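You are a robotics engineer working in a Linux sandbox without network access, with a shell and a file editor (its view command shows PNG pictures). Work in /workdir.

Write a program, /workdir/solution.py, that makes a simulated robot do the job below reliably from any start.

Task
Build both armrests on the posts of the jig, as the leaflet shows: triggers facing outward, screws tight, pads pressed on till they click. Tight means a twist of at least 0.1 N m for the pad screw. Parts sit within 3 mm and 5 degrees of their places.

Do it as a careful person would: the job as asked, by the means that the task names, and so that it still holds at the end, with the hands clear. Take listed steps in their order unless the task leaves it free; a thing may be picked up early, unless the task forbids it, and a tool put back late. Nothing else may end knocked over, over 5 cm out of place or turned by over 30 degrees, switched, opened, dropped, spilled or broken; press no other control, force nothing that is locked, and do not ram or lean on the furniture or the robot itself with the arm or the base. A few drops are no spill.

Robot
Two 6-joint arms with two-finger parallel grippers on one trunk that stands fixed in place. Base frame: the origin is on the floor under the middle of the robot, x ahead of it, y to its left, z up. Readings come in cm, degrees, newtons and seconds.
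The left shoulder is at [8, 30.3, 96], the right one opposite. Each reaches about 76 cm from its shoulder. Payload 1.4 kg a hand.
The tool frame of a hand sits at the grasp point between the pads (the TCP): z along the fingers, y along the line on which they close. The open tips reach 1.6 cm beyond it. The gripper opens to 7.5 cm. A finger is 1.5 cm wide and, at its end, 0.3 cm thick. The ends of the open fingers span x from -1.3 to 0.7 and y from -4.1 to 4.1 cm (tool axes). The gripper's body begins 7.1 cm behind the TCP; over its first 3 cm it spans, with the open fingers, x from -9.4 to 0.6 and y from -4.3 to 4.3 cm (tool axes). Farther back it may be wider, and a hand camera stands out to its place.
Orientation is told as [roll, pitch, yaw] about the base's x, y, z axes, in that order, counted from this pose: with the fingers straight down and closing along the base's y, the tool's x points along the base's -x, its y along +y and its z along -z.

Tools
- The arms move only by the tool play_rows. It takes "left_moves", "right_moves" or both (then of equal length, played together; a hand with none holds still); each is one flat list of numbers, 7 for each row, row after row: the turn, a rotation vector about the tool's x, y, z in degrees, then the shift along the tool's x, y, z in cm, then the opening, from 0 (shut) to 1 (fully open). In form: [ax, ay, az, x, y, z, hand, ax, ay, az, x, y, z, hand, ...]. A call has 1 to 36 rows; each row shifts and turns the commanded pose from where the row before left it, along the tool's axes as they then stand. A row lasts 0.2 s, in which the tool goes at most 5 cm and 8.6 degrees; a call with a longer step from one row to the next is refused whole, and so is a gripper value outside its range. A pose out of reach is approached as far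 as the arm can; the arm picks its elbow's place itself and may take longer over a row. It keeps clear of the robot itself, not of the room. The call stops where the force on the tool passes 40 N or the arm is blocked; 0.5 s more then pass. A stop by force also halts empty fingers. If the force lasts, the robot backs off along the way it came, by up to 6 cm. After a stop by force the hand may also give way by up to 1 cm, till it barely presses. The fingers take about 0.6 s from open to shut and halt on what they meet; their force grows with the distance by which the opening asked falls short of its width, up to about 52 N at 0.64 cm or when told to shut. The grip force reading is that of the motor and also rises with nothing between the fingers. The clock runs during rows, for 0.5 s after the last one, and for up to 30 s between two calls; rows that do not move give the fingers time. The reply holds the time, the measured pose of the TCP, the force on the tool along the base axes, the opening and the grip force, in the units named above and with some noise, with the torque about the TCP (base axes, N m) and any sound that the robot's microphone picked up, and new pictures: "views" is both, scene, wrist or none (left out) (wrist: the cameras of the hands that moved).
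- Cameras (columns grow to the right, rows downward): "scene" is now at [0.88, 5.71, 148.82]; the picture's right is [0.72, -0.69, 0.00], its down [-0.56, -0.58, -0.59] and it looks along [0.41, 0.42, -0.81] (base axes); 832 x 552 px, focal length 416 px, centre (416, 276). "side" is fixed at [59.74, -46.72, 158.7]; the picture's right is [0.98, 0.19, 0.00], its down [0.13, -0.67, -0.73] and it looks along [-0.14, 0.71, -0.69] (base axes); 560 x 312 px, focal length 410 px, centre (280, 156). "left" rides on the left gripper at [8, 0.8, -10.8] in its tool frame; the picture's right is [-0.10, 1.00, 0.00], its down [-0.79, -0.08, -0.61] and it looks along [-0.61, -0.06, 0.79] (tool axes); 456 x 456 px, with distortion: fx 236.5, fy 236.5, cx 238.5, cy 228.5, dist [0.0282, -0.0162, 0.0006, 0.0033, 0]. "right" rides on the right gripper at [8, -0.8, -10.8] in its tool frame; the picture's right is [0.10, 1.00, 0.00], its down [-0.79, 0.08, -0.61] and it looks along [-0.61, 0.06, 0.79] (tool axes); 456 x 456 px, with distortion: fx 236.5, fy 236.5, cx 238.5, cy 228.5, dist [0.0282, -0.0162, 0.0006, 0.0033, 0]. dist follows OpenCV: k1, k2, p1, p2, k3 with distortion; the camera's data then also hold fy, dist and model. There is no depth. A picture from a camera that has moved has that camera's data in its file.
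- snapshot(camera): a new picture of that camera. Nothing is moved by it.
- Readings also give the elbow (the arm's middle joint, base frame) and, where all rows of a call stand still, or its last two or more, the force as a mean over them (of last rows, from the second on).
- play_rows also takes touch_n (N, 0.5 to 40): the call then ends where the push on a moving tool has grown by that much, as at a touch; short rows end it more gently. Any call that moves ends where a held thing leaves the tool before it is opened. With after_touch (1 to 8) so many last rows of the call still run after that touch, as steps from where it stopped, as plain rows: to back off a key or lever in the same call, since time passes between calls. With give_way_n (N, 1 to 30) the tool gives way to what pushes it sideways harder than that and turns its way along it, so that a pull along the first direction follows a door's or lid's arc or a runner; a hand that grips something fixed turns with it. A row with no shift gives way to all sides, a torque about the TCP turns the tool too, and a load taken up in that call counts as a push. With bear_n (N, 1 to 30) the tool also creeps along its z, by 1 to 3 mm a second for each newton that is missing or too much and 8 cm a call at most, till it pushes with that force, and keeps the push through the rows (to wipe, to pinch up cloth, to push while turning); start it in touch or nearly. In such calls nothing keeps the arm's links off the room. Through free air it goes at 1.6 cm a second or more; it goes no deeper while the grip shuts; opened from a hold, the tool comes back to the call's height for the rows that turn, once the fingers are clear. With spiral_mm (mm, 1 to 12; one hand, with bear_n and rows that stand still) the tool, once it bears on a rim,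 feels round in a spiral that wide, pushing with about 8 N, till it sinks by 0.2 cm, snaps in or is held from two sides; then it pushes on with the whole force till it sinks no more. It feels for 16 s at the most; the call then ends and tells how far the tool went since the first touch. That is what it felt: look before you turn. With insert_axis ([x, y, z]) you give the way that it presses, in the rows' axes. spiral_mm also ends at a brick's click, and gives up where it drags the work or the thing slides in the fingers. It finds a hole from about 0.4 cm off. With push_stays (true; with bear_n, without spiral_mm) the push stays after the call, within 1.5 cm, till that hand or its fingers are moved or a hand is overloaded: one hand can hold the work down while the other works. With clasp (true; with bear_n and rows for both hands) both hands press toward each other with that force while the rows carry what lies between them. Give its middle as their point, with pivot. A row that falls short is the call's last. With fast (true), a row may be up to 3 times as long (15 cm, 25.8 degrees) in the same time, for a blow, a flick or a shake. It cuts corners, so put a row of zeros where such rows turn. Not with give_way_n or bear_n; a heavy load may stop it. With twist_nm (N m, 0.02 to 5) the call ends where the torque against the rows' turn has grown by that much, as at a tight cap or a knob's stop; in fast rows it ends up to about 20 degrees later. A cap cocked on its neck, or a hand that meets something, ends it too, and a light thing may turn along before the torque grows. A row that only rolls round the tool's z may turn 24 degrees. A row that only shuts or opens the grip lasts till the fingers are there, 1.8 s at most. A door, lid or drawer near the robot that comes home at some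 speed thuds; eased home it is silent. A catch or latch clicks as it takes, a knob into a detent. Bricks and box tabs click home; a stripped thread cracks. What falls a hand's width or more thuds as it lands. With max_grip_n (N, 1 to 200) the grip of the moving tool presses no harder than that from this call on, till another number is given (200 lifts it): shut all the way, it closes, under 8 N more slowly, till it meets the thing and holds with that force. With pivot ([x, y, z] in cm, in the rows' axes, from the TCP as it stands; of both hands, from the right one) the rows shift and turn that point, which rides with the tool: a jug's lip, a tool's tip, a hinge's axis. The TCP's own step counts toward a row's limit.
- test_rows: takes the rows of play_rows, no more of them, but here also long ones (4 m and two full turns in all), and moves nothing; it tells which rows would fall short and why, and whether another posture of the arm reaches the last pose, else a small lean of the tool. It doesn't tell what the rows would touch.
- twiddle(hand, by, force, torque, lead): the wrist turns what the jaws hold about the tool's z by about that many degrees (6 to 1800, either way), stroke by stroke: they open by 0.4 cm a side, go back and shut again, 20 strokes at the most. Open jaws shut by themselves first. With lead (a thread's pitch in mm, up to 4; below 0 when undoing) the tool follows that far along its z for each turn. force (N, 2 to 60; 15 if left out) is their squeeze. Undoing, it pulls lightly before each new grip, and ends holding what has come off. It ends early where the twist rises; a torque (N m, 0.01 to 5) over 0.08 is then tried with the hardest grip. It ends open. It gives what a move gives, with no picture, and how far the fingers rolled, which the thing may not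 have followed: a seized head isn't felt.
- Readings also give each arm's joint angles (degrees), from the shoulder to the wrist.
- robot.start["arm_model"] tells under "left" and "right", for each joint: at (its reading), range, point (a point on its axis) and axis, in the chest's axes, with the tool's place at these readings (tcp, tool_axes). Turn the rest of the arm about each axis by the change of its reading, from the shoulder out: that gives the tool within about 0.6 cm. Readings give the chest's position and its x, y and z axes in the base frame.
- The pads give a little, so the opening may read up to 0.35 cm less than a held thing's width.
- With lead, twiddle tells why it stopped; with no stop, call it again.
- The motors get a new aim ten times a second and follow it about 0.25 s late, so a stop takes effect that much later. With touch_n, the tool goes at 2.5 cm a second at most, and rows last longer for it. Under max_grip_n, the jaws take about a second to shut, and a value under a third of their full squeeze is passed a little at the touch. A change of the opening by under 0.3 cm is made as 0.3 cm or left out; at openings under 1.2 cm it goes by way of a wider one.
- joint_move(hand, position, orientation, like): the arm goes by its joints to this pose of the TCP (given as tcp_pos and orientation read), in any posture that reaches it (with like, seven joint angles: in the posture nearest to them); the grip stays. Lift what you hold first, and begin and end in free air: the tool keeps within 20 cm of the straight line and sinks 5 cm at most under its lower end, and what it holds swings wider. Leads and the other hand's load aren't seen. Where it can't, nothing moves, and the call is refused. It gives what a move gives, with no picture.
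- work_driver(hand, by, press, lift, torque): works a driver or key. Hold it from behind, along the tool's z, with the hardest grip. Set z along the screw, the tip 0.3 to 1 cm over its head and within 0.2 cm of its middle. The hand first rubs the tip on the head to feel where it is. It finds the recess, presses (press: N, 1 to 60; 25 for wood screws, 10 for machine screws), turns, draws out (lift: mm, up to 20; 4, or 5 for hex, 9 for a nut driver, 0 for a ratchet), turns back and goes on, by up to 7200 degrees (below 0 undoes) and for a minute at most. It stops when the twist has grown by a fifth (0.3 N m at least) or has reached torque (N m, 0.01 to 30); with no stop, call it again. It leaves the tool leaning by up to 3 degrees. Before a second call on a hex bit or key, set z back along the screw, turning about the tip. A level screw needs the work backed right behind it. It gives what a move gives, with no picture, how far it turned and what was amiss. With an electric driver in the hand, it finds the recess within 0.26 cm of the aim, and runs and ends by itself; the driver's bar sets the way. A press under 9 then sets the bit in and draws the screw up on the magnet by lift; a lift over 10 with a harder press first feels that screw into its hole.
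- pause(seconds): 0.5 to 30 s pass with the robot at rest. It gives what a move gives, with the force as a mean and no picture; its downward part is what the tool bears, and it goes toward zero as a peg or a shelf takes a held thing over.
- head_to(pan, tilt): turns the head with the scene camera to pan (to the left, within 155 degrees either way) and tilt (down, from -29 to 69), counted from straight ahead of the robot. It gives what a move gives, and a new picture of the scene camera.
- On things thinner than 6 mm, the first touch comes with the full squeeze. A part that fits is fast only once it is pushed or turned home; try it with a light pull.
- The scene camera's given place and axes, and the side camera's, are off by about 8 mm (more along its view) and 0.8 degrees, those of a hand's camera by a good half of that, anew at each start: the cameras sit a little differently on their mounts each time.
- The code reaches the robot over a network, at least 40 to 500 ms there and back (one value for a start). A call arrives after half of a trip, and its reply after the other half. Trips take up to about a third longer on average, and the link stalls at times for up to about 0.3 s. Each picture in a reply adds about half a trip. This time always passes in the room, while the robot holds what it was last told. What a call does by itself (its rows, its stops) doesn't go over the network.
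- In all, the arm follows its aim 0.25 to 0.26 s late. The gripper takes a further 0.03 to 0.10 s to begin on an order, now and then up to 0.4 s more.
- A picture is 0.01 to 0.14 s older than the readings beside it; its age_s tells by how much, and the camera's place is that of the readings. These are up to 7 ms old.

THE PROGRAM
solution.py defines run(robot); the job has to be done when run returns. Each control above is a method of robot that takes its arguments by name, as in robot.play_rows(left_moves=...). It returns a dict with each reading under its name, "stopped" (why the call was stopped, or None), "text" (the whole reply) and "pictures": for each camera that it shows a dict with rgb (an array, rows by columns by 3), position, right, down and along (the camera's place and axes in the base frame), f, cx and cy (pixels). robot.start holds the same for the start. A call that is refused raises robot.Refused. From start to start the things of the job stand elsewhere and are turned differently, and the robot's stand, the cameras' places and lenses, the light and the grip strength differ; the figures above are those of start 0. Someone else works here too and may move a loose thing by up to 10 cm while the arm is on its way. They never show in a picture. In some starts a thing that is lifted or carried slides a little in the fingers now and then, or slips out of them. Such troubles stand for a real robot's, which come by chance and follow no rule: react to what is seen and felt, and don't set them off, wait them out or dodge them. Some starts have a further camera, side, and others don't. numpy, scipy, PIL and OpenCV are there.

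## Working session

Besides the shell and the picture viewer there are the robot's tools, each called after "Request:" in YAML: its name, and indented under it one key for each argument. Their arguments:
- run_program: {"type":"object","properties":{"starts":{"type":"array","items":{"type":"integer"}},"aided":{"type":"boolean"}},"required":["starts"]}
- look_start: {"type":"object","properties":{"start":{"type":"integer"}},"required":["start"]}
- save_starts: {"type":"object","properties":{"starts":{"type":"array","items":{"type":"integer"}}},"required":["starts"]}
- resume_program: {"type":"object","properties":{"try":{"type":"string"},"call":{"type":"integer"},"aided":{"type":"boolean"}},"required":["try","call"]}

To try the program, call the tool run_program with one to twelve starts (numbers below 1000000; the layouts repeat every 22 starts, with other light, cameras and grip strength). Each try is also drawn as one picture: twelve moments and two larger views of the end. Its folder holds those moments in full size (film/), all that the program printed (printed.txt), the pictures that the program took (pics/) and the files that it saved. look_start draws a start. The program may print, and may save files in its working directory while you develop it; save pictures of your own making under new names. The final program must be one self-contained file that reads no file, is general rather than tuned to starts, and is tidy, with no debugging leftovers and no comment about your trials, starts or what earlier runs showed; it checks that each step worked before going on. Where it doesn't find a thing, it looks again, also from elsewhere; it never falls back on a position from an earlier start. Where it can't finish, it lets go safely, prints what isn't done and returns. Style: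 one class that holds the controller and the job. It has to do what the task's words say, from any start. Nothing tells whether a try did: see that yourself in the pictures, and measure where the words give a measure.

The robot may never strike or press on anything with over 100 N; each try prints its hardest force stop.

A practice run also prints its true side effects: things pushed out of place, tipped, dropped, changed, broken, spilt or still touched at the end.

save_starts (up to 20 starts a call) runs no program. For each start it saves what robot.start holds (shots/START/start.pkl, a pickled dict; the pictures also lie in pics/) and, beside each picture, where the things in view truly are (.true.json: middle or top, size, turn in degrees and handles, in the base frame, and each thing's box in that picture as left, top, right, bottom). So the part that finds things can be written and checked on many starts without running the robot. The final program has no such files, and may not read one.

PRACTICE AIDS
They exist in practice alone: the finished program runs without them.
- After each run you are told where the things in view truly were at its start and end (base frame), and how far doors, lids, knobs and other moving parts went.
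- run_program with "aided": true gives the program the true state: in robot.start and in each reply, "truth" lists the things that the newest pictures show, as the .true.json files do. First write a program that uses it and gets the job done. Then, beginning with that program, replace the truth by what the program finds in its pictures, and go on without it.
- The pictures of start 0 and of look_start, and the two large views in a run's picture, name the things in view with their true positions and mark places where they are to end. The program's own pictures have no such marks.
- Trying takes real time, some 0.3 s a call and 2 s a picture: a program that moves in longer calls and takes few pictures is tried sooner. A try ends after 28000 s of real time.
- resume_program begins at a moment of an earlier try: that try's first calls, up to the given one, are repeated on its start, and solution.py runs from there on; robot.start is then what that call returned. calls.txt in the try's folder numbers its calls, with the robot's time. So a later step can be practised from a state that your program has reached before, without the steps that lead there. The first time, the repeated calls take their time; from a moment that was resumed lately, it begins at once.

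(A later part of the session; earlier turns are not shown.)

```bash
cd /workdir && python3 sm.py 090
```

```text
090_103: inv82 G sc>~ coR1/28 co> coR1/31 trR2/35 trL1/40 spL1/40 r r r spR2/63(@368 0.80 0.14 0.03) pl> tip@379 plR4/71 plL1/32 sc>~ sc> r T2 T1 T1 T1 paL1/26(@897 0.97 0.22 0.11) snap@906 paR1/27 snap@944 DONE @947 t=2645 real=2765 cpu=269
090_104: inv40 coL1/25 co> 
   !!70 the column is no longer where it was
   co> coL1/30 
   !!191 the trigger is no longer where it was
   tr> tr> 
   !!227 the trigger is no longer where it was
   
   !!234 the trigger is no longer where it was
   
   !!241 the trigger is no longer where it was
   
   !!250 the trigger is no longer where it was
   
   !!259 the trigger is no longer where it was
   
   !!266 the trigger is no longer where it was
   
   !!273 the trigger is no longer where it was
   HALTED @273 t=1148 real=1109 cpu=185
090_105: inv46 G sp>~ coL1/31 co>~ coR2/38 trR7/92 tr> trL1/26 spR1/26 spL1/24 pl> tip@362 plR1/51 plL3/45 sc> sc> r T2 T1 stop@786(1 (right hand): the arm was blocked; the commanded pose) T1 T1 paR1/29 snap@898 paL1/30(@934 0.92 0.24 0.26) snap@943 DONE @946 t=2572 real=2634 cpu=241
090_106: inv55 G sc>~ coL1/28 co> coL1/26 trL1/36 tr>~ trL2/50 r spL1/35 spL1/30 plL1/32 pl>~ plL1/29(@413 0.86 0.15 0.06) RAKE@416 sc> sc>~ sc> N@473 r r r T2 T1 T1 T1 pa> paL1/29 snap@917 paL1/27 snap@957 DONE @960 t=2590 real=2879 cpu=328
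090_107: inv92 G sp> co>~ co> coR1/29 coL1/29 trL1/24 trR1/33 r spR1/39 spL1/19 
   !!334 the plate is no longer where it was
   plR1/28 plL1/30 sc> sc> r stop@582(8 (right hand): the arm was blocked; the commanded pose) stop@584(8 (right hand): the arm was blocked; the commanded pose) stop@587(8 (right hand): the arm was blocked; the commanded pose) stop@597(8 (right hand): the arm was blocked; the commanded pose) stop@599(8 (right hand): the arm was blocked; the commanded pose) stop@600(2 (right hand): the arm was blocked; the commanded pose) stop@601(9 (right hand): the arm was blocked; the commanded pose) stop@602(2 (right hand): the arm was blocked; the commanded pose) stop@606(8 (right hand): the arm was blocked; the commanded pose) stop@607(2 (right hand): the arm was blocked; the commanded pose) stop@608(9 (right hand): the arm was blocked; the commanded pose) stop@609(1 (right hand): the arm was blocked; the commanded pose) stop@610(9 (right hand): the arm was blocked; the commanded pose) stop@611(1 (right hand): the arm was blocked; the commanded pose) stop@612(9 (right hand): the arm was blocked; the commanded pose) stop@617(8 (right hand): the arm was blocked; the commanded pose) stop@618(2 (right hand): the arm was blocked; the commanded pose) stop@619(9 (right hand): the arm was blocked; the commanded pose) stop@620(1 (right hand): the arm was blocked; the commanded pose) stop@621(8 (right hand): the arm was blocked; the commanded pose) stop@622(2 (right hand): the arm was blocked; the commanded pose) stop@625(9 (right hand): the arm was blocked; the commanded pose) stop@627(8 (right hand): the arm was blocked; the commanded pose) stop@629(8 (right hand): the arm was blocked; the commanded pose) stop@630(2 (right hand): the arm was blocked; the commanded pose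) stop@631(8 (right hand): the arm was blocked; the commanded pose) stop@635(6 (right hand): the arm was blocked; the commanded pose) stop@636(2 (right hand): the arm was blocked; the commanded pose) stop@639(8 (right hand): the arm was blocked; the commanded pose) stop@640(1 (right hand): the arm was blocked; the commanded pose) stop@641(9 (right hand): the arm was blocked; the commanded pose) stop@642(1 (right hand): the arm was blocked; the commanded pose) stop@643(9 (right hand): the arm was blocked; the commanded pose) stop@644(1 (right hand): the arm was blocked; the commanded pose) stop@645(9 (right hand): the arm was blocked; the commanded pose) stop@646(1 (right hand): the arm was blocked; the commanded pose) stop@649(9 (right hand): the arm was blocked; the commanded pose) stop@650(2 (right hand): the arm was blocked; the commanded pose) stop@651(9 (right hand): the arm was blocked; the commanded pose) stop@652(2 (right hand): the arm was blocked; the commanded pose) stop@653(9 (right hand): the arm was blocked; the commanded pose) stop@654(2 (right hand): the arm was blocked; the commanded pose) stop@655(9 (right hand): the arm was blocked; the commanded pose) stop@656(1 (right hand): the arm was blocked; the commanded pose) stop@659(8 (right hand): the arm was blocked; the commanded pose) stop@660(1 (right hand): the arm was blocked; the commanded pose) stop@661(9 (right hand): the arm was blocked; the commanded pose) stop@662(2 (right hand): the arm was blocked; the commanded pose) stop@663(9 (right hand): the arm was blocked; the commanded pose) stop@664(2 (right hand): the arm was blocked; the commanded pose) stop@665(9 (right hand): the arm was blocked; the commanded pose) stop@666(1 (right hand): the arm was blocked; the commanded pose) stop@669(9 (right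 hand): the arm was blocked; the commanded pose) stop@670(1 (right hand): the arm was blocked; the commanded pose) stop@671(9 (right hand): the arm was blocked; the commanded pose) stop@673(8 (right hand): the arm was blocked; the commanded pose) stop@674(2 (right hand): the arm was blocked; the commanded pose) stop@675(9 (right hand): the arm was blocked; the commanded pose) stop@676(1 (right hand): the arm was blocked; the commanded pose) stop@685(8 (right hand): the arm was blocked; the commanded pose) stop@686(1 (right hand): the arm was blocked; the commanded pose) stop@688(8 (right hand): the arm was blocked; the commanded pose) stop@690(8 (right hand): the arm was blocked; the commanded pose) stop@691(2 (right hand): the arm was blocked; the commanded pose) stop@697(8 (right hand): the arm was blocked; the commanded pose) stop@698(1 (right hand): the arm was blocked; the commanded pose) stop@701(8 (right hand): the arm was blocked; the commanded pose) stop@705(8 (right hand): the arm was blocked; the commanded pose) stop@706(2 (right hand): the arm was blocked; the commanded pose) stop@707(8 (right hand): the arm was blocked; the commanded pose) stop@708(1 (right hand): the arm was blocked; the commanded pose) stop@709(9 (right hand): the arm was blocked; the commanded pose) stop@716(8 (right hand): the arm was blocked; the commanded pose) stop@718(8 (right hand): the arm was blocked; the commanded pose) stop@719(2 (right hand): the arm was blocked; the commanded pose) stop@722(8 (right hand): the arm was blocked; the commanded pose) stop@723(1 (right hand): the arm was blocked; the commanded pose) stop@726(8 (right hand): the arm was blocked; the commanded pose) stop@733(8 (right hand): the arm was blocked; the commanded pose) stop@735(8 (right hand): the arm was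 blocked; the commanded pose) stop@736(2 (right hand): the arm was blocked; the commanded pose) stop@737(8 (right hand): the arm was blocked; the commanded pose) stop@738(1 (right hand): the arm was blocked; the commanded pose) stop@739(9 (right hand): the arm was blocked; the commanded pose) stop@740(1 (right hand): the arm was blocked; the commanded pose) stop@743(9 (right hand): the arm was blocked; the commanded pose) stop@744(1 (right hand): the arm was blocked; the commanded pose) stop@746(8 (right hand): the arm was blocked; the commanded pose) stop@748(8 (right hand): the arm was blocked; the commanded pose) stop@749(2 (right hand): the arm was blocked; the commanded pose) stop@760(8 (right hand): the arm was blocked; the commanded pose) stop@761(2 (right hand): the arm was blocked; the commanded pose) stop@766(8 (right hand): the arm was blocked; the commanded pose) stop@809(8 (right hand): the arm was blocked; the commanded pose) stop@810(2 (right hand): the arm was blocked; the commanded pose) stop@811(9 (right hand): the arm was blocked; the commanded pose) stop@813(8 (right hand): the arm was blocked; the commanded pose) stop@814(2 (right hand): the arm was blocked; the commanded pose) stop@817(8 (right hand): the arm was blocked; the commanded pose) stop@824(8 (right hand): the arm was blocked; the commanded pose) stop@825(2 (right hand): the arm was blocked; the commanded pose) stop@826(9 (right hand): the arm was blocked; the commanded pose) stop@827(1 (right hand): the arm was blocked; the commanded pose) stop@828(9 (right hand): the arm was blocked; the commanded pose) stop@829(2 (right hand): the arm was blocked; the commanded pose) stop@830(9 (right hand): the arm was blocked; the commanded pose) stop@834(8 (right hand): the arm was blocked; the commanded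 pose) stop@835(2 (right hand): the arm was blocked; the commanded pose) stop@837(8 (right hand): the arm was blocked; the commanded pose) stop@838(2 (right hand): the arm was blocked; the commanded pose) stop@839(9 (right hand): the arm was blocked; the commanded pose) stop@840(2 (right hand): the arm was blocked; the commanded pose) stop@843(6 (right hand): the arm was blocked; the commanded pose) stop@851(8 (right hand): the arm was blocked; the commanded pose) stop@852(1 (right hand): the arm was blocked; the commanded pose) stop@853(8 (right hand): the arm was blocked; the commanded pose) stop@855(8 (right hand): the arm was blocked; the commanded pose) stop@857(8 (right hand): the arm was blocked; the commanded pose) stop@858(2 (right hand): the arm was blocked; the commanded pose) stop@861(8 (right hand): the arm was blocked; the commanded pose) stop@862(1 (right hand): the arm was blocked; the commanded pose) stop@863(9 (right hand): the arm was blocked; the commanded pose) stop@865(8 (right hand): the arm was blocked; the commanded pose) stop@866(2 (right hand): the arm was blocked; the commanded pose) stop@867(8 (right hand): the arm was blocked; the commanded pose) stop@868(1 (right hand): the arm was blocked; the commanded pose) stop@871(9 (right hand): the arm was blocked; the commanded pose) stop@872(1 (right hand): the arm was blocked; the commanded pose) stop@875(8 (right hand): the arm was blocked; the commanded pose) stop@876(2 (right hand): the arm was blocked; the commanded pose) stop@879(9 (right hand): the arm was blocked; the commanded pose) stop@880(1 (right hand): the arm was blocked; the commanded pose) stop@881(9 (right hand): the arm was blocked; the commanded pose) stop@884(8 (right hand): the arm was blocked; the commanded pose) stop@888(6 (right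 hand): the arm was blocked; the commanded pose) stop@889(2 (right hand): the arm was blocked; the commanded pose) stop@893(8 (right hand): the arm was blocked; the commanded pose) stop@894(1 (right hand): the arm was blocked; the commanded pose) stop@895(8 (right hand): the arm was blocked; the commanded pose) stop@896(1 (right hand): the arm was blocked; the commanded pose) T11 T1 T1 T1 paR1/27 snap@1067 pa>~ paL1/27 snap@1127 DONE @1130 t=2847 real=3121 cpu=297
090_108: inv35 coR1/27 coL1/27 trR1/29 trR3/50 spR1/27 spR1/26 plR1/48 plR1/28 sc> sc> r r r r r r r r r r r r r r r r r r r r r r r r r r r r r T11 T1 T1 T1 pa> paR1/27(@939 0.97 0.22 0.17) snap@954 paR1/30 paR0/30 paR0/30 paR0/33 paR0/33 paR0/33 paR0/36 paR0/36 paR0/36 paR3/90 paR0/90 paR0/90 paR0/93 stop@1069(6 (right hand): the arm was blocked (hand on something ) stop@1072(6 (right hand): the arm was blocked (hand on something ) 
   !!1074 the pad did not click
   stop@1093(6 (right hand): the arm was blocked (hand on something ) stop@1096(6 (right hand): the arm was blocked (hand on something ) 
   !!1098 the pad did not click
   stop@1117(6 (right hand): the arm was blocked (hand on something ) stop@1120(6 (right hand): the arm was blocked (hand on something ) 
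   !!1122 the pad did not click
   stop@1141(6 (right hand): the arm was blocked (hand on something ) stop@1144(6 (right hand): the arm was blocked (hand on something ) 
   !!1146 the pad did not click
   stop@1165(6 (right hand): the arm was blocked (hand on something ) stop@1168(6 (right hand): the arm was blocked (hand on something ) 
   !!1170 the pad did not click
   stop@1189(6 (right hand): the arm was blocked (hand on something ) stop@1192(6 (right hand): the arm was blocked (hand on something ) 
   !!1194 the pad did not click
   stop@1213(6 (right hand): the arm was blocked (hand on something ) stop@1216(6 (right hand): the arm was blocked (hand on something ) 
   !!1218 the pad did not click
   stop@1237(6 (right hand): the arm was blocked (hand on something ) stop@1240(6 (right hand): the arm was blocked (hand on something ) 
   !!1242 the pad did not click
   stop@1261(6 (right hand): the arm was blocked (hand on something ) stop@1264(6 (right hand): the arm was blocked (hand on something ) 
   !!1266 the pad did not click
   GAVEUP @1266 t=3486 real=4536 cpu=318
090_109: inv110 G sc>~ G sc> coL1/27 co> coL1/29 trL3/44 tr> trL1/26 spL1/41(@360 0.92 0.12 -0.00) spL1/25 plL1/26 plL1/39 sc> sc>~ 
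   !!477 the screw is no longer where it was
   sc> r r r r T2 T1 T1 T1 paL1/27 snap@870 pa> paL1/29 snap@926 DONE @929 t=2889 real=2911 cpu=273
090_110: inv42 G sc>~ coL1/30 coL1/28 trL1/23 trL2/41 spL1/29 spL0/29 spL0/29 spL0/32 spL1/43 plL1/28(@300 0.93 0.12 0.00) pl>~ plL1/51 sc>~ sc> sc> sc> sc> r T2 T1 T1 T1 paL1/27 snap@875 pa>~ paL1/27(@975 0.97 0.23 0.20) snap@985 DONE @988 t=2748 real=2970 cpu=293
090_111: inv35 coR1/27 co> coR1/26 trR1/32 tr> trL1/21 spR1/24 spL1/31 plL1/32(@275 0.86 0.39 0.08) plL0/32(@275 0.86 0.39 0.08) plL0/32(@275 0.91 0.40 0.07) plL0/35(@278 0.75 0.23 0.10) plR1/37 sc> sc>~ sc>~ r r sc> r T2 T1 T1 T1 paL1/28 snap@773 paR1/26 snap@812 DONE @815 t=2364 real=2645 cpu=253
090_112: inv49 G sc>~ coL1/32 coR1/40 tr>~ trR1/32 trL2/46 spR1/25 r spL1/48 plL2/47 plR1/35(@406 0.92 0.13 -0.00) sc> sc> stop@631(2 (right hand): the arm was blocked; the commanded pose) T3 T1 T1 T1 stop@752(14 (right hand): the force on the tool passed its limit) 
   !!752 the right arm was stopped: stopped in row 14 (right hand): the force on the tool passed it
   paL1/27 snap@826 paR1/26(@858 0.89 0.28 0.15) snap@864 DONE @867 t=2333 real=2582 cpu=249
090_113: inv39 G tr>~ coL1/29 co> coL1/29 trL2/34 trL2/33 spL1/24 
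   !!234 the spring is no longer where it was
   spL1/28 plL1/32 plL1/27(@331 0.86 0.14 -0.01) sc> sc>~ 
   !!357 the screw is not in the fingers
   r sc>~ T2 T1 T1 T1 paL1/28 snap@700 paL1/30 snap@750 DONE @753 t=2105 real=2307 cpu=219
090_114: inv64 G RAKE@67 G RAKE@91 coL1/31 co>~ coR2/31 trL1/21 trR3/39 spR1/21 spL1/24 plR1/25 plL1/31 sc> r sc> r sc>~ T2 T1 T1 T1 paL1/27 snap@739 paR1/26(@769 1.00 0.26 0.10) stop@775(6 (right hand): the arm was blocked (hand on something ) stop@778(6 (right hand): the arm was blocked (hand on something ) DONE @781 t=2175 real=2574 cpu=380
```

```bash
cd /workdir && python3 - <<'E'
s=open('sm.py').read()
s=s.replace("elif w[1]=='!!' and w[3]!='None' : out.append('stop@%s(%s)'%(n,' '.join(w[3:])[15:70]))","""elif w[1]=='!!' and w[3]!='None' :
            tag='F' if 'force on' in l else 'B' if 'blocked' in l else 'X'
            if out and out[-1].startswith(tag+'@'): out[-1]=out[-1].split('x')[0]+'x%d'%(int((out[-1]+'x1').split('x')[1])+1)
            else: out.append('%s@%s'%(tag,n))
            if 'snap' in l: out.append('snap')
        elif w[1]=='DRAG': out.append('DRAG@'+n)
        elif w[1]=='RETRIEVE': out.append('RETRIEVE@'+n)""")
s=s.replace("elif w[1]=='rubbed': out.append('r')","""elif w[1]=='rubbed':
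            if out and re.fullmatch(r'r\\d+',out[-1]): out[-1]='r%d'%(int(out[-1][1:])+1)
            else: out.append('r1')
        elif w[1]=='down' and not l.count('x') and kind=='screw': out.append('sc%s%d'%(arm,dips));dips=0""")
s=s.replace("m0=int(n);dips=0;","m0=int(n);dips=0;kind=w[2];")
s=s.replace("out.append('\\n   !!%s %s\\n  '%(n,' '.join(w[2:])[:90]))","out.append('<<%s %s>>'%(n,' '.join(w[2:])[:60]))")
open('sm.py','w').write(s)
E
grep -v "  settle\|  probe\|truth\|measured\|hover\|slid" runs/090_start104/notes.txt | sed -n '/^18[0-9] /,/^24[0-9] TROUBLE/p' | cut -c1-210; grep "^70 \|^6[89] " runs/090_start104/notes.txt | cut -c1-200; python3 mo.py 4 300 090_104:70 090_104:191 090_104:227 090_104:234 090_104:241 090_104:250 090_104:259 090_104:266
```

```text
184 down [0.02 0.00 -0.02]
188 inspected [180 0.89 110 0.88] [0.03 0.01 -0.02 0.06 -0.05 0.16] [0.92 0.87]
188 INSERTED column 0.89 [0.04 -0.02]
188 CHECKPOINT 0188 t=736 real=721
190 stock [39 -3.02] [('tri', 39, -3, 0.7), ('scr', 44, -10, 0.59), ('scr', 33, -11, 0.53)]
190 MOVE trigger [39 -3.08] right 3.34 (-1, 'trigger') False [50 34 118 6.07 123 55] [34 46 71 29 111 30]
191 pre-grasp [0.14] [-0.06 -0.17 -0.00] [-0.02 0.01 -0.02 -0.01 0.00 -0.01]
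191 TROUBLE the trigger is no longer where it was
191 CHECKPOINT 0191 t=756 real=738
193 stock [52 7.37] [('pad', 60, 39, 0.83), ('pad', 63, -30, 0.53), ('col', 18, -37, 0.48), ('pla', 38, 30, 0.76), ('pla', 57, -21, 0.48), ('tri', 32, -3, 0.68), ('tri', 30, -21, 0.5), ('scr', 59, -10, 0.65), (
193 CHECKPOINT 0193 t=765 real=754
194 stock [30 -21] [('tri', 29, -21, 0.72), ('scr', 33, -11, 0.53)]
194 MOVE trigger [29 -21] right 5.66 None False [23 36 117 43 89 0.30] [41 29 130 32 100 -45]
195 pre-grasp [0.95] [0.06 -0.01 0.01] [-0.02 0.00 0.09 -0.02 0.05 -0.01]
199 gripped [0.03 -0.02 0.06 -0.09 0.24 0.05] 4.82 28.40
200 SLOW right [29 -21 78]
207 CHECKPOINT 0207 t=812 real=792
208 stock [32 -3.17] [('tri', 32, -3, 0.71), ('spr', 34, 8, 0.38)]
208 MOVE trigger [32 -3.00] right 5.78 None False [40 41 101 40 86 57] [58 44 94 44 91 -29]
209 pre-grasp [0.94] [0.02 -0.14 -0.00] [0.00 0.01 -0.02 -0.03 0.02 -0.00]
214 gripped [-0.05 0.09 -0.11 0.55 0.11 -0.05] 4.82 28.80
215 SLOW right [35 -0.56 79] [36 -3.19 79] [37 -6.02 79] [30 -1.88 79] [29 -1.04 78]
223 CHECKPOINT 0223 t=862 real=835
224 stock [29 -21] [('tri', 29, -21, 0.8), ('scr', 33, -11, 0.62)]
224 MOVE trigger [29 -21] left 2.78 (1, 'trigger') False [66 61 64 29 78 -23] [19 44 72 37 98 16]
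227 pre-grasp [0.43] [-0.00 -0.53 0.01] [0.05 -0.00 0.04 0.04 0.09 -0.01]
227 TROUBLE the trigger is no longer where it was
227 CHECKPOINT 0227 t=886 real=856
230 stock [52 7.37] [('pad', 60, 39, 0.83), ('pad', 63, -30, 0.53), ('pla', 38, 30, 0.76), ('pla', 57, -21, 0.48), ('tri', 29, -1, 0.77), ('tri', 29, -21, 0.69), ('scr', 59, -10, 0.65), ('scr', 44, -10, 0.59), 
230 CHECKPOINT 0230 t=898 real=877
231 stock [29 -21] [('tri', 29, -21, 0.72), ('scr', 33, -11, 0.62)]
231 MOVE trigger [29 -21] left 2.53 (1, 'trigger') False [66 61 65 29 78 -23] [19 44 72 37 98 16]
234 pre-grasp [0.43] [0.04 -0.60 0.01] [0.06 -0.00 0.03 0.04 0.10 -0.00]
234 TROUBLE the trigger is no longer where it was
234 CHECKPOINT 0234 t=930 real=899
237 stock [52 7.37] [('pad', 60, 39, 0.83), ('pad', 63, -30, 0.53), ('pla', 38, 30, 0.76), ('pla', 57, -21, 0.48), ('tri', 29, -1, 0.78), ('tri', 29, -21, 0.71), ('scr', 33, -11, 0.62), ('scr', 59, -10, 0.65), 
237 CHECKPOINT 0237 t=941 real=916
238 stock [29 -21] [('tri', 29, -21, 0.72), ('scr', 33, -11, 0.62)]
238 MOVE trigger [29 -21] left 3.31 (1, 'trigger') False [66 61 64 29 78 -23] [19 44 72 37 98 16]
241 pre-grasp [0.53] [0.35 -0.02 0.02] [0.07 -0.02 0.12 -0.08 0.01 0.03]
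241 TROUBLE the trigger is no longer where it was
69 stock [67 -0.17] [('col', 67, 0, 0.61), ('scr', 59, -9, 0.62)]
69 MOVE column [67 -0.18] right 12.60 None False [26 72 39 22 96 6.41] [45 14 140 -14 59 -31]
70 pre-grasp [0.44] [-0.12 -0.22 0.03] [0.20 0.01 0.19 0.03 -0.09 -0.05]
70 TROUBLE the column is no longer where it was
70   truth col(55.6 -0.1 81.7 y-90 t0)
70 CHECKPOINT 0070 t=265 real=278
```

View /workdir/v/b.png

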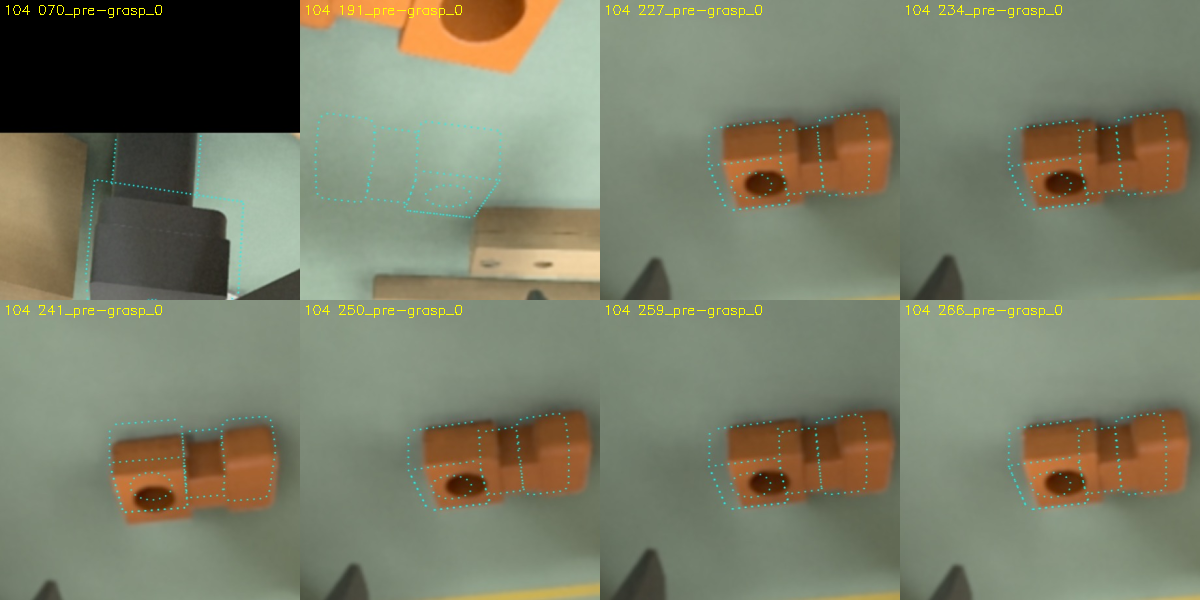

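```bash
cd /workdir && sed -n 150,274p src/b3_vision.py; sed -n 1,135p src/b4_detect.py
```

```text
    if item.kind not in SHINY:
        return edge_profiles(view.image, uv, normals, reach)
    if world(item)[2, 3] < TABLE + 0.62 and item.loose:
        return edge_profiles(view.tint, uv, normals, reach)
    wide = edge_profiles(view.image, uv, normals, reach + 3)
    peaks = np.where((wide >= np.roll(wide, 1, 1)) & (wide >= np.roll(wide, -1, 1)), wide, 0)
    outer = np.max([np.roll(peaks, -k, 1) for k in range(3, 7)], 0)
    return (wide * np.where(outer > np.maximum(0.05, 0.3 * wide), 0.15, 1))[:, 6:-6]


def find_edges(view, item, uv, normals, reach, slide):
    """Offsets along the normals to the nearest clear edges, and their weights. Slide lets the outline move as a whole first."""
    strength = edge_strength(view, item, uv, normals, reach + slide)
    offsets = np.arange(strength.shape[1]) / 2 - reach - slide
    clear = np.minimum(strength, 0.08 + 0.15 * strength)
    rows, expected = np.arange(len(uv)), np.zeros(len(uv))
    if slide:
        moves = np.array([m for m in itertools.product(np.arange(-slide, slide + 0.5), repeat=2) if np.hypot(*m) <= slide])
        scores = clear[rows, np.rint(2 * (moves @ normals.T + reach + slide)).astype(int)].mean(1)
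        expected = normals @ moves[(scores * (1 - 0.1 * norm(moves) / slide)).argmax()]
    peak = (strength[:, 1:-1] >= strength[:, :-2]) & (strength[:, 1:-1] >= strength[:, 2:])
    distance = (offsets[1:-1] - expected[:, None]) / reach
    score = peak * clear[:, 1:-1] * np.exp(-1.4 * distance ** 2) * (abs(distance) <= 1)
    k = score.argmax(1) + 1
    a, b, c = strength[rows, k - 1], strength[rows, k], strength[rows, k + 1]
    found = offsets[k] + 0.5 * np.clip((a - c) / (2 * (a - 2 * b + c) - 1e-9), -0.5, 0.5)
    return found, np.where(score.max(1) > 0, np.clip((b - 0.02) / 0.08, 0, 1), 0)


def edge_slopes(view, spots, normals):
    """For points on an outline, how many pixels it moves along its normal for each cm that the point moves."""
    eye = world(view.camera)
    seen = apply(inv(eye), spots)
    return np.c_[normals, -(normals * seen[:, :2]).sum(1) / seen[:, 2]] * view.focal[0] / seen[:, 2:] @ eye[:3, :3].T


def information(view, item, others):
    """How well a view tells the shifts and turns of a body, along the body's own axes."""
    points, normals, _, _ = outline_points(view, item, others)
    slopes = edge_slopes(view, apply(world(item), points), normals) @ world(item)[:3, :3]
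    jacobian = np.c_[slopes, np.radians(np.cross(points, slopes))]
    jacobian -= jacobian.sum(0) / (len(points) + 6)
    return jacobian.T @ jacobian / (0.4 + len(points) / 100)


def step_slopes(view, item, points, normals, free):
    """For points on a body's outline, how many pixels it moves along its normal with each step of the free bodies."""
    spots = apply(world(item), points)
    slope, columns = edge_slopes(view, spots, normals), [np.zeros((len(spots), 0))]
    for b in free:
        sign, frame = (b in lineage(item)) - (b in lineage(view.camera)), world(b)
        columns += [sign * slope @ frame[:3, :3], sign * np.radians(np.cross(spots - frame[:3, 3], slope)) @ frame[:3, :3]]
    return np.hstack(columns)


def search(sightings, others, free, spread=2.0, reach=16, count=120):
    """Let the outlines snap to edges from many first guesses at the free bodies' steps, and keep the best outcome."""
    sigma, slopes, profiles, shares = np.concatenate([b.sigma for b in free]), [], [], []
    for view, item in sightings:
        points, normals, uv, _ = outline_points(view, item, others)
        if len(uv):
            slopes.append(step_slopes(view, item, points, normals, free) * sigma)
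            profiles.append(edge_strength(view, item, uv, normals, reach))
            shares.append(np.full(len(uv), 1 / np.sqrt(1 + len(uv) / 50)))
    if not slopes:
        return
    slopes, strength, shares = np.vstack(slopes), np.vstack(profiles), np.concatenate(shares)
    peaks = (strength >= np.roll(strength, 1, 1)) * (strength >= np.roll(strength, -1, 1)) * np.clip((strength - 0.02) / 0.08, 0, 0.85 + strength)
    offsets, rows = np.arange(strength.shape[1]) / 2 - reach, np.arange(len(slopes))
    steps = np.random.default_rng(0).normal(size=(count, len(sigma))) * np.linspace(0, 1.5 * spread, count)[:, None]
    for width in (5, 4, 3, 2, 2, 1.5, 1.5):
        lures = peaks[:, None] * np.float32(np.exp(-1.4 * ((offsets - offsets[:, None]) / width) ** 2))
        at = np.rint(2 * (steps @ slopes.T + reach)).astype(int).clip(0, len(offsets) - 1)
        found, weights = offsets[lures.argmax(2)[rows, at]], lures.max(2)[rows, at] * shares
        scores = weights.sum(1) - 5 * np.log(1 + (steps ** 2).sum(1) / 5)
        weighted = slopes.T * weights[:, None]
        steps = np.linalg.solve(weighted @ slopes + np.eye(len(sigma)) / spread, weighted @ found[..., None])[..., 0]
    for b, step in zip(free, (steps[scores.argmax()] * sigma).reshape(-1, 6)):
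        b.step = b.step + step


def fit(sightings, others, reaches=(4, 3, 2, 2), slide=0):
    """Move the free bodies till the outlines of each (view, body) pair lie on edges. Leaves each one's covariance.

    Returns for each pair how many outline points are in view and the share of them that lies on an edge."""
    free = []
    for view, item in sightings:
        free += [b for b in lineage(view.camera) + lineage(item) if b.sigma is not None and b not in free]
    prior = np.concatenate([np.broadcast_to(b.sigma, 6) for b in free] + [np.zeros(0)]) ** -2.0
    for stage, reach in enumerate(reaches):
        measured = []
        for view, item in sightings:
            points, normals, uv, _ = outline_points(view, item, others)
            found, weights = find_edges(view, item, uv, normals, reach, slide * (stage == 0)) if len(uv) else (np.zeros(0),) * 2
            measured.append((points, normals, (uv * normals).sum(1) + found, weights))
        for repeat in range(3):
            normal_matrix = np.diag(prior)
            pull = prior * np.concatenate([b.step for b in free] + [np.zeros(0)])
            results = []
            for (view, item), (points, normals, targets, weights) in zip(sightings, measured):
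                miss = (project(view, apply(world(item), points)) * normals).sum(1) - targets
                jacobian = step_slopes(view, item, points, normals, free)
                scale = 0.25 * reach + (slide if stage == repeat == 0 else 0)
                w = weights / (1 + (miss / scale) ** 2) / 0.6 ** 2
                # Blur and glare widen or narrow a whole outline a little; that says nothing of its distance.
                swell = w @ jacobian / (w.sum() + 0.25 ** -2)
                normal_matrix += jacobian.T @ (jacobian * w[:, None]) - np.outer(w @ jacobian, swell)
                pull += jacobian.T @ (w * miss) - swell * (w @ miss)
                results.append((len(miss), ((abs(miss) < 1) * (weights > 0.15)).sum() / max(len(miss), 1)))
            covariance = np.linalg.inv(normal_matrix)
            for k, (b, change) in enumerate(zip(free, (covariance @ pull).reshape(-1, 6))):
                b.step = b.step - change
                b.covariance = covariance[6 * k:6 * k + 6, 6 * k:6 * k + 6]
    return np.array(results)


def overall(results):
    """Of the outline points of several sightings together, the share that lies on edges."""
    return results[:, 0] @ results[:, 1] / max(results[:, 0].sum(), 1)


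def accept(item):
    """Take a fitted step over into a body's pose."""
    item.pose, item.step = item.pose @ from_step(item.step), np.zeros(6)



# ---------------------------------------------------------------- finding loose parts

# Colour against the mat, its spread, and the cell size (cm) at which a part is searched for.
LOOKS = {
    'pad': ([0.16, 0.13, -1.15], [0.05, 0.06, 0.4], 0.5),
    'column': ([0.16, 0.13, -0.95], [0.05, 0.06, 0.5], 0.4),
    'plate': ([0.21, -0.1, 0.05], [0.045, 0.08, 0.55], 0.3),
    'trigger': ([0.72, -0.43, -0.5], [0.17, 0.22, 0.6], 0.2),
    'screw': ([0.21, -0.14, -0.2], [0.06, 0.07, 0.7], 0.1),
    'spring': ([0.15, 0.06, -0.3], [0.05, 0.06, 0.9], 0.1),
}
YELLOW = -0.5


def likeness(colour, kind):
    """How much of each colour is that of a part; small parts are seen blended with the mat."""
    mean, spread = np.float32(LOOKS[kind][:2])
    share = np.clip(colour[..., :1] / mean[0], 0, 1) if kind in SHINY else np.float32([1])
    return share[..., 0] / (1 + (((colour - share * mean) / spread) ** 2).sum(-1) ** 2 / 25)


def silhouettes(view, items, margin):
    mask = np.zeros(view.rgb.shape[:2], np.uint8)
    for item in items:
        local = inv(world(view.camera)) @ world(item)
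        for part in MODELS[item.kind]:
            corners = apply(local, part.points)
            if corners[:, 2].min() > 1:
                cv2.fillConvexPoly(mask, cv2.convexHull(pixels(view, corners).round().astype(np.int32)), 1)
    return cv2.dilate(mask, np.ones((2 * margin + 1,) * 2))


def stencil(kind, pose, eye, middle, cell, half):
    """Weights that favour a part's silhouette, as the eye sees it on a level plane, and those of a band round it."""
    mask = np.zeros((2 * half + 1,) * 2, np.uint8)
    for part in MODELS[kind]:
        rays = apply(pose, part.points) - eye
        corners = (eye + rays * (middle[2] - eye[2]) / np.minimum(rays[:, 2:], -1) - middle)[:, :2] / cell + half
        cv2.fillConvexPoly(mask, cv2.convexHull((16 * corners).round().astype(np.int32)), 1, shift=4)
    band = cv2.dilate(mask, cv2.getStructuringElement(cv2.MORPH_ELLIPSE, (9, 9))) - cv2.dilate(mask, np.ones((3, 3)))
    return np.float32(mask / mask.sum()), np.float32(band / max(band.sum(), 1))


def detect(view, kind, known, centre, reach, count, rests):
    """The likeliest poses of a kind of part on the table near a place, in one of some rests, as (score, pose), best first."""
    cell, eye = LOOKS[kind][2], world(view.camera)[:3, 3]
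    corners = np.vstack([part.points for part in MODELS[kind]])
    size = np.ptp(corners, axis=0)
    height = TABLE + (0.4 if kind == 'screw' else size[2] / 2)
    half = int(0.75 * size.max() / cell) + 6
    steps = np.arange(-int(reach / cell) - 2 * half, int(reach / cell) + 2 * half + 1) * cell
    spots = np.dstack([*np.meshgrid(centre[0] + steps, centre[1] + steps), np.full((len(steps),) * 2, height)])
    uv = project(view, spots.reshape(-1, 3)).reshape(len(steps), -1, 2).astype(np.float32)
    covered = silhouettes(view, known + view.robot_parts, 2) > 0
    alike = likeness(view.colour, kind)
    busy = np.maximum(alike, (0.9 if kind in SHINY else 0.5) * np.clip(view.colour[..., 0] / 0.15, 0, 1))
    busy *= np.clip((view.colour[..., 1] - YELLOW) / 0.2, 0, 1) if kind in SHINY else 1
    alike, busy = (cv2.remap(np.float32(np.where(covered, 0.15, layer)), uv, None, cv2.INTER_LINEAR, borderValue=0.15)
                   for layer in (alike, busy))
    width = np.sqrt(size.min() * size.max()) / cell
    blobs = cv2.GaussianBlur(alike, (0, 0), 0.3 * width) - cv2.GaussianBlur(busy, (0, 0), 0.9 * width)
    blobs[norm(spots[..., :2] - centre[:2]) > reach] = 0

    def match(at, rest, yaw, slack):
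        window = tuple(slice(k - half - slack, k + half + slack + 1) for k in at)
        inside, band = stencil(kind, flat(*spots[at][:2], yaw) @ rest, eye, spots[at], cell, half)
        scores = cv2.matchTemplate(alike[window], inside, cv2.TM_CCORR) - cv2.matchTemplate(busy[window], band, cv2.TM_CCORR)
        _, score, _, place = cv2.minMaxLoc(scores)
        return score, (at[0] + place[1] - slack, at[1] + place[0] - slack), rest, yaw

    found = []
    for _ in range(count):
        seed = np.unravel_index(blobs.argmax(), blobs.shape)
        if blobs[seed] < 0.06:
            break
        best = max((match(seed, rest, yaw, half // 2) for rest, period in rests for yaw in range(0, period, 12)), key=first)
        for turn in (6, 3, 2):
            best = max((match(best[1], best[2], best[3] + k * turn, half // 6) for k in (-2, -1, 0, 1, 2)), key=first)
        found.append((best[0], flat(*spots[best[1]][:2], best[3]) @ best[2]))
        blobs[norm(spots - spots[seed]) < 0.6 * size.min() + 0.3] = 0
        blobs[(abs(apply(inv(found[-1][1]), spots)[..., :2]) < size[:2] / 2 + 0.2 * size.max() + 0.4).all(-1)
              & (norm(spots[..., :2] - found[-1][1][:2, 3]) < size.max())] = 0
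    found.sort(key=first, reverse=True)
    return [(score, pose) for k, (score, pose) in enumerate(found)
            if all(norm(pose[:2, 3] - better[:2, 3]) > 0.8 * size.min() + 0.3 for _, better in found[:k])]


def same_place(one, other, small=1.0):
    """Whether two sightings of a kind of part are of the same one; small parts count as two if they are farther apart than small."""
    return norm(top_of(one)[:2] - top_of(other)[:2]) < (small if one.kind in SHINY else 2.3 if one.kind == 'trigger' else 3.8)


def loosened(kind, pose, sigma, pivot=None, parent=None):
    """A body that a fit may shift and turn about a pivot."""
    pivot = pose if pivot is None else pivot
    return body(kind, inv(pivot) @ pose, body('block', pivot, parent, sigma))


def resting(kind, pose, spread=0.6, turn=6):
    """A body that may slide and turn on the table; a fallen column may also lean on something."""
    leaning = kind == 'column' and pose[2, 2] < 0.7
    pivot = apply(pose, PARTS[kind].middle) if leaning else pose[:3, 3]
    part = loosened(kind, pose, [spread, spread, *((0.5, 5, 5) if leaning else (0.04, 0.15, 0.15)), turn], shift(*pivot))
    part.loose = True
    return part


def brightness(view, pose, points):
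    uv = project(view, apply(pose, points)).astype(np.float32)
    return cv2.remap(view.colour[..., 2], uv[None], None, cv2.INTER_LINEAR, borderMode=cv2.BORDER_REPLICATE)[0]


def turned_right(view, kind, pose):
    """Of a pose and its half turn, the one in which a column's slot or a trigger's cup lies where the picture has it."""
    def evidence(option):
        if kind == 'column':
            gap, wall = ([[x, y, 8.4] for x in (1.35, 1.5, 1.65) for y in ys] for ys in (np.linspace(-0.5, 0.5, 5), (-2, -1.6, 1.6, 2)))
        else:
            gap, wall = disc(-1.35, 0, 1.45, 0.35), disc(-1.35, 0, 1.45, 0.9)
        return abs(brightness(view, option, gap) - np.median(brightness(view, option, wall))).mean()

    return max(pose, pose @ rot(Z, 180), key=evidence) if kind in ('column', 'trigger') else pose


def recognise(view, kind, pose, known):
    """Fit a part's outline from a rough pose; returns the pose, and the share of the outline that lies on edges."""
    part = resting(kind, turned_right(view, kind, pose), turn=20 if kind == 'screw' else 6)
    seen, share = fit([(view, part)], known + [part], (3, 3, 2, 2) if kind in SHINY else (6, 5, 4, 3, 2, 2), 3)[0]
    return turned_right(view, kind, world(part)), share * (seen > 10)


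def in_view(view, points, others, margin=0.5):
    uv = project(view, points)
```

```bash
cd /workdir && python3 - <<'E'
from ed import *
between('f_job.py',"        for pose in [thing.pose] + [pose for _, pose in detect(view, kind, others","        share, pose, view.hand.step = max(options, key=first)","""        offsets = NEARBY
        if kind in SHINY:
            offsets = [(0, 0)] + [(pose - thing.pose)[:2, 3] for _, pose in detect(view, kind, others, thing.pose[:3, 3], 1.5, 1, RESTS[kind])]
        for offset in offsets:
            part = resting(kind, shift(*offset) @ thing.pose, 0.5, 3)
            view.hand.step = np.zeros(6)
            seen, share = fit([(view, part)], others + [part], (4, 3, 2, 2), 5)[0]
            options.append((share if seen > 5 else least - 0.01 * norm(offset), world(part), view.hand.step))
            if share > 0.8 and kind not in SHINY:
                break
""")
sub('b1_shapes.py',"# How far a part may have swung","NEARBY = [(0.3 * k ** 0.5 * np.cos(2.4 * k), 0.3 * k ** 0.5 * np.sin(2.4 * k)) for k in range(36)]\n# How far a part may have swung")
E
cat > sp.py <<'E'
from hk import *
import re
def at(run,n,L=None):
    """The builder as it stood after call n."""
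    F=[f for f in glob.glob('runs/%s/state_[0-9]*.pkl'%run) if int(f[-8:-4])<n];D=load(max(F));c,k,d,A=L[n]
    D.reply=d;D.robot=R0
    for h,a in D.arms.items(): a.read,a.slack,a.base,a.width,a.offset=[A[h][k] for k in('read','slack','base','width','offset')]
    return D
if __name__=='__main__':
  run='090_start104';L=readlog(run)
  for n,arm,kind,xy in((70,'right','column',(67,0)),(191,'right','trigger',(39,-3)),(227,'left','trigger',(29,-21)),(241,'left','trigger',(29,-21)),(259,'left','trigger',(29,-21))):
    D=at(run,n,L);t=min(D.loose(kind),key=lambda t:norm(t.pose[:2,3]-xy));v=D.views(D.arms[arm])[0];p=t.pose
    D.note=lambda *a,**k:print(n,*map(fmt,a));t0=time.time()
    try: D.spot(v,t)
    except Trouble as e: print(e)
    print(round(time.time()-t0,1))
E
python3 sp.py
```

```text
70 pre-grasp [0.44 0.34 0.53 0.88] [0.43 0.08 0.01] [0.09 0.02 0.08 -0.01 0.08 -0.00]
0.1
191 pre-grasp [0.11 0.11 0.13 0.16 0.12 0.14 0.11 0.08 0.17 0.13 0.08 0.19 0.12 0.08 0.14 0.03 0.24 0.11 0.09 0.16 0.04 0.18 0.15 0.03 0.18 0.03 0.19 0.15 0.02 0.22 0.09 0.04 0.22 0.02 0.18 0.16] [1.18 0.85 0.01] [0.04 -0.01 0.03 -0.01 0.02 0.02]
the trigger is no longer where it was
0.7
227 pre-grasp [0.52 0.47 0.93] [0.31 -0.30 0.04] [0.14 -0.02 0.29 0.06 0.09 -0.02]
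0.1
241 pre-grasp [0.91] [0.01 -0.16 0.04] [0.18 -0.00 0.31 0.03 0.08 -0.00]
0.0
259 pre-grasp [0.89] [0.09 -0.18 0.04] [0.17 -0.00 0.31 -0.03 0.08 0.02]
0.0
```

```bash
cd /workdir && grep -v "  settle\|  probe\|measured\|stock\|slid\|  out\|  run" runs/090_start108/notes.txt | sed -n '/^95[0-9] /,/^107[0-9] TROUBLE/p' | cut -c1-200 | sed 's/stopped stopped in row//'; grep "truth" runs/090_start108/notes.txt | tail -22 | head -14 | cut -c1-420 | awk 'NR%4==1'
```

```text
951   pressed 26 [0.32 0.01 -0.62] [-8.9, -2.5, 21.2]
954 !! stopped None ['heard: snap']
954   pressed 30 [0.23 -0.01 -0.97] [-7.1, -2.5, 25.3]
956   truth col(55.6 -1.0 81.7 y89 t0) tri(55.6 -16.3 85.1 y-91 t0) spr(55.6 -1.2 86.6 y79 t54) pla(55.4 -15.0 86.4 y-90 t0) col(55.6 -15.0 81.7 y-90 t0) tri(55.6 0.3 85.1 y89 t0) spr(55.5 -15.0 85.8 
956 CHECKPOINT 0956 t=2697 real=3520
958 MOVE pad [28 0.58] right 1.51 (1, 'pad') False [52 23 144 -27 86 -4.24] [33 45 69 32 112 29]
963 pre-grasp [0.99] [-0.09 -0.01 -0.00] [-0.01 -0.00 -0.01 0.05 -0.13 -0.04]
967 gripped [-0.02 0.07 0.02 0.19 -0.14 -0.09] 5.26 33.10
968 SLOW right [33 9.54 79] [39 11 89] [40 9.81 101] [56 -0.74 90]
984 pad [0.14 0.52]
984 down [0.03 -0.06 0.47]
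988 inspected [98 0.98 108 0.96] [0.14 -0.07 0.42 0.24 3.42 0.69] [0.87 0.92 0.84 0.00 0.00 0.00 1.00]
988 INSERTED pad 0.97 [0.16 0.46]
988 inspected [98 0.98 108 0.96] [0.11 -0.00 -0.05 -0.12 3.58 -0.10] [0.88 0.92 0.82 0.00 0.00 0.00 1.00]
988 INSERTED pad 0.97 [0.16 0.46]
988 inspected [98 0.98 108 0.96] [0.11 -0.00 -0.05 -0.12 3.55 -0.10] [0.88 0.92 0.84 0.00 0.00 0.00 1.00]
988 INSERTED pad 0.97 [0.16 0.46]
991 inspected [114 0.88 118 0.97] [0.13 -0.07 0.41 0.28 3.56 0.63] [0.93 0.85 0.84 0.00 0.00 0.00 1.00]
991 INSERTED pad 0.93 [0.14 0.45]
991 inspected [114 0.88 118 0.97] [0.10 -0.00 -0.06 -0.09 3.70 -0.16] [0.93 0.84 0.82 0.00 0.00 0.00 1.00]
991 INSERTED pad 0.93 [0.14 0.45]
991 inspected [114 0.88 118 0.97] [0.10 -0.00 -0.06 -0.08 3.71 -0.16] [0.93 0.85 0.82 0.00 0.00 0.00 1.00]
991 INSERTED pad 0.93 [0.14 0.45]
994 inspected [114 0.99 117 0.97] [0.12 -0.08 0.41 0.10 3.86 0.84] [0.94 0.88 0.79 0.00 0.00 0.00 1.00]
994 INSERTED pad 0.98 [0.16 0.43]
994 inspected [114 0.99 117 0.97] [0.09 -0.01 -0.06 -0.26 4.02 0.05] [0.94 0.88 0.79 0.00 0.00 0.00 1.00]
994 INSERTED pad 0.98 [0.16 0.43]
994 inspected [114 0.99 117 0.97] [0.09 -0.01 -0.06 -0.26 4.01 0.05] [0.94 0.88 0.77 0.00 0.00 0.00 1.00]
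994 INSERTED pad 0.98 [0.16 0.43]
996 pre-grasp [0.85] [-0.22 0.17 0.01] [0.05 -0.01 0.09 0.01 0.01 -0.00]
1000 gripped [-0.02 -0.01 -0.04 -0.21 0.32 -0.07] 5.42 36.10
1001 SLOW right [56 -0.74 90]
1016 pad [0.30 0.59]
1030 pad [0.12 0.62]
1044 pad [0.18 0.48]
1044 down [0.06 0.06 0.46]
1048 inspected [95 0.95 122 0.95] [0.08 0.04 0.38 0.25 1.52 0.89] [0.80 0.93 0.86 0.00 0.00 0.00 0.95]
1048 INSERTED pad 0.95 [0.16 0.41]
1048 inspected [95 0.95 122 0.95] [0.04 -0.02 -0.08 0.10 2.13 0.01] [0.80 0.93 0.88 0.00 0.00 0.00 0.95]
1048 INSERTED pad 0.95 [0.16 0.41]
1048 inspected [95 0.94 122 0.95] [0.03 -0.02 -0.08 0.09 2.03 0.02] [0.80 0.93 0.88 0.00 0.00 0.00 0.95]
1048 INSERTED pad 0.95 [0.16 0.41]
1051 inspected [128 0.97 125 0.95] [0.07 0.01 0.36 0.14 1.93 0.96] [0.86 0.94 0.88 0.00 0.00 0.00 0.96]
1051 INSERTED pad 0.96 [0.14 0.38]
1051   truth col(55.6 -1.0 81.7 y89 t0) tri(55.6 -16.3 85.1 y-90 t0) spr(55.6 -1.2 86.6 y44 t73) pla(55.5 -15.0 86.4 y-89 t0) col(55.6 -15.0 81.7 y-90 t0) tri(55.6 0.3 85.1 y89 t0) spr(55.5 -15.0 85.8
1051 CHECKPOINT 1051 t=2968 real=3842
1051 press 11.34 right [28 43 67 34 91 0.77] [0.35 0.20 -1.00]
1057   pressed 18 [0.43 0.20 -0.31] [-3.4, -1.6, 14.4]
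1060   pressed 22 [0.40 0.23 -0.44] [-6.7, -4.1, 18.5]
1063   pressed 26 [0.44 0.28 -0.60] [-9.7, -4.1, 21.6]
1066   pressed 30 [0.32 0.24 -1.17] [-7.1, -4.3, 24.4]
1069   pressed 34 [0.56 0.32 0.10] [-1.2, -1.5, 7.9]
1072   pressed 38 [0.55 0.33 0.01] [-6.0, -2.3, 4.5]
1074 TROUBLE the pad did not click
892   truth col(55.6 -1.0 81.7 y89 t0) tri(55.5 -16.4 85.1 y-91 t0) spr(55.6 -1.2 86.6 y79 t54) pla(55.4 -15.0 86.4 y-91 t0) col(55.6 -15.0 81.7 y-91 t0) tri(55.6 0.3 85.1 y89 t0) spr(55.5 -15.0 85.8 y59 t0) pla(55.6 -1.0 86.4 y-89 t0) scr(59.2 -15.1 85.7 y-14 t0) scr(52.0 -14.9 85.7 y-49 t0) scr(59.2 -1.1 85.7 y81 t0) scr(52.0 -1.0 85.7 y25 t0)
1051   truth col(55.6 -1.0 81.7 y89 t0) tri(55.6 -16.3 85.1 y-90 t0) spr(55.6 -1.2 86.6 y44 t73) pla(55.5 -15.0 86.4 y-89 t0) col(55.6 -15.0 81.7 y-90 t0) tri(55.6 0.3 85.1 y89 t0) spr(55.5 -15.0 85.8 y60 t0) pla(55.6 -1.0 86.4 y-89 t0) scr(52.0 -15.0 85.7 y-47 t0) pad(55.6 -1.0 87.6 y91 t2) scr(52.0 -1.0 85.7 y26 t0) pad(55.5 -15.0 87.3 y-89 t0)
1100   truth col(55.6 -1.0 81.7 y90 t0) tri(55.6 -16.3 85.1 y-90 t0) pla(55.5 -15.0 86.4 y-89 t0) col(55.6 -15.0 81.7 y-90 t0) tri(55.7 0.3 85.1 y90 t0) pla(55.7 -0.9 86.4 y-89 t0) pad(55.8 -0.9 87.5 y92 t3) pad(55.5 -15.0 87.3 y-89 t0)
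1148   truth col(55.6 -1.0 81.7 y90 t0) tri(55.6 -16.3 85.1 y-90 t0) pla(55.5 -15.0 86.4 y-89 t0) col(55.6 -15.0 81.7 y-90 t0) tri(55.7 0.3 85.1 y90 t0) pla(55.7 -0.9 86.4 y-89 t0) pad(55.8 -0.8 87.5 y92 t3) pad(55.5 -15.0 87.3 y-89 t0)
```

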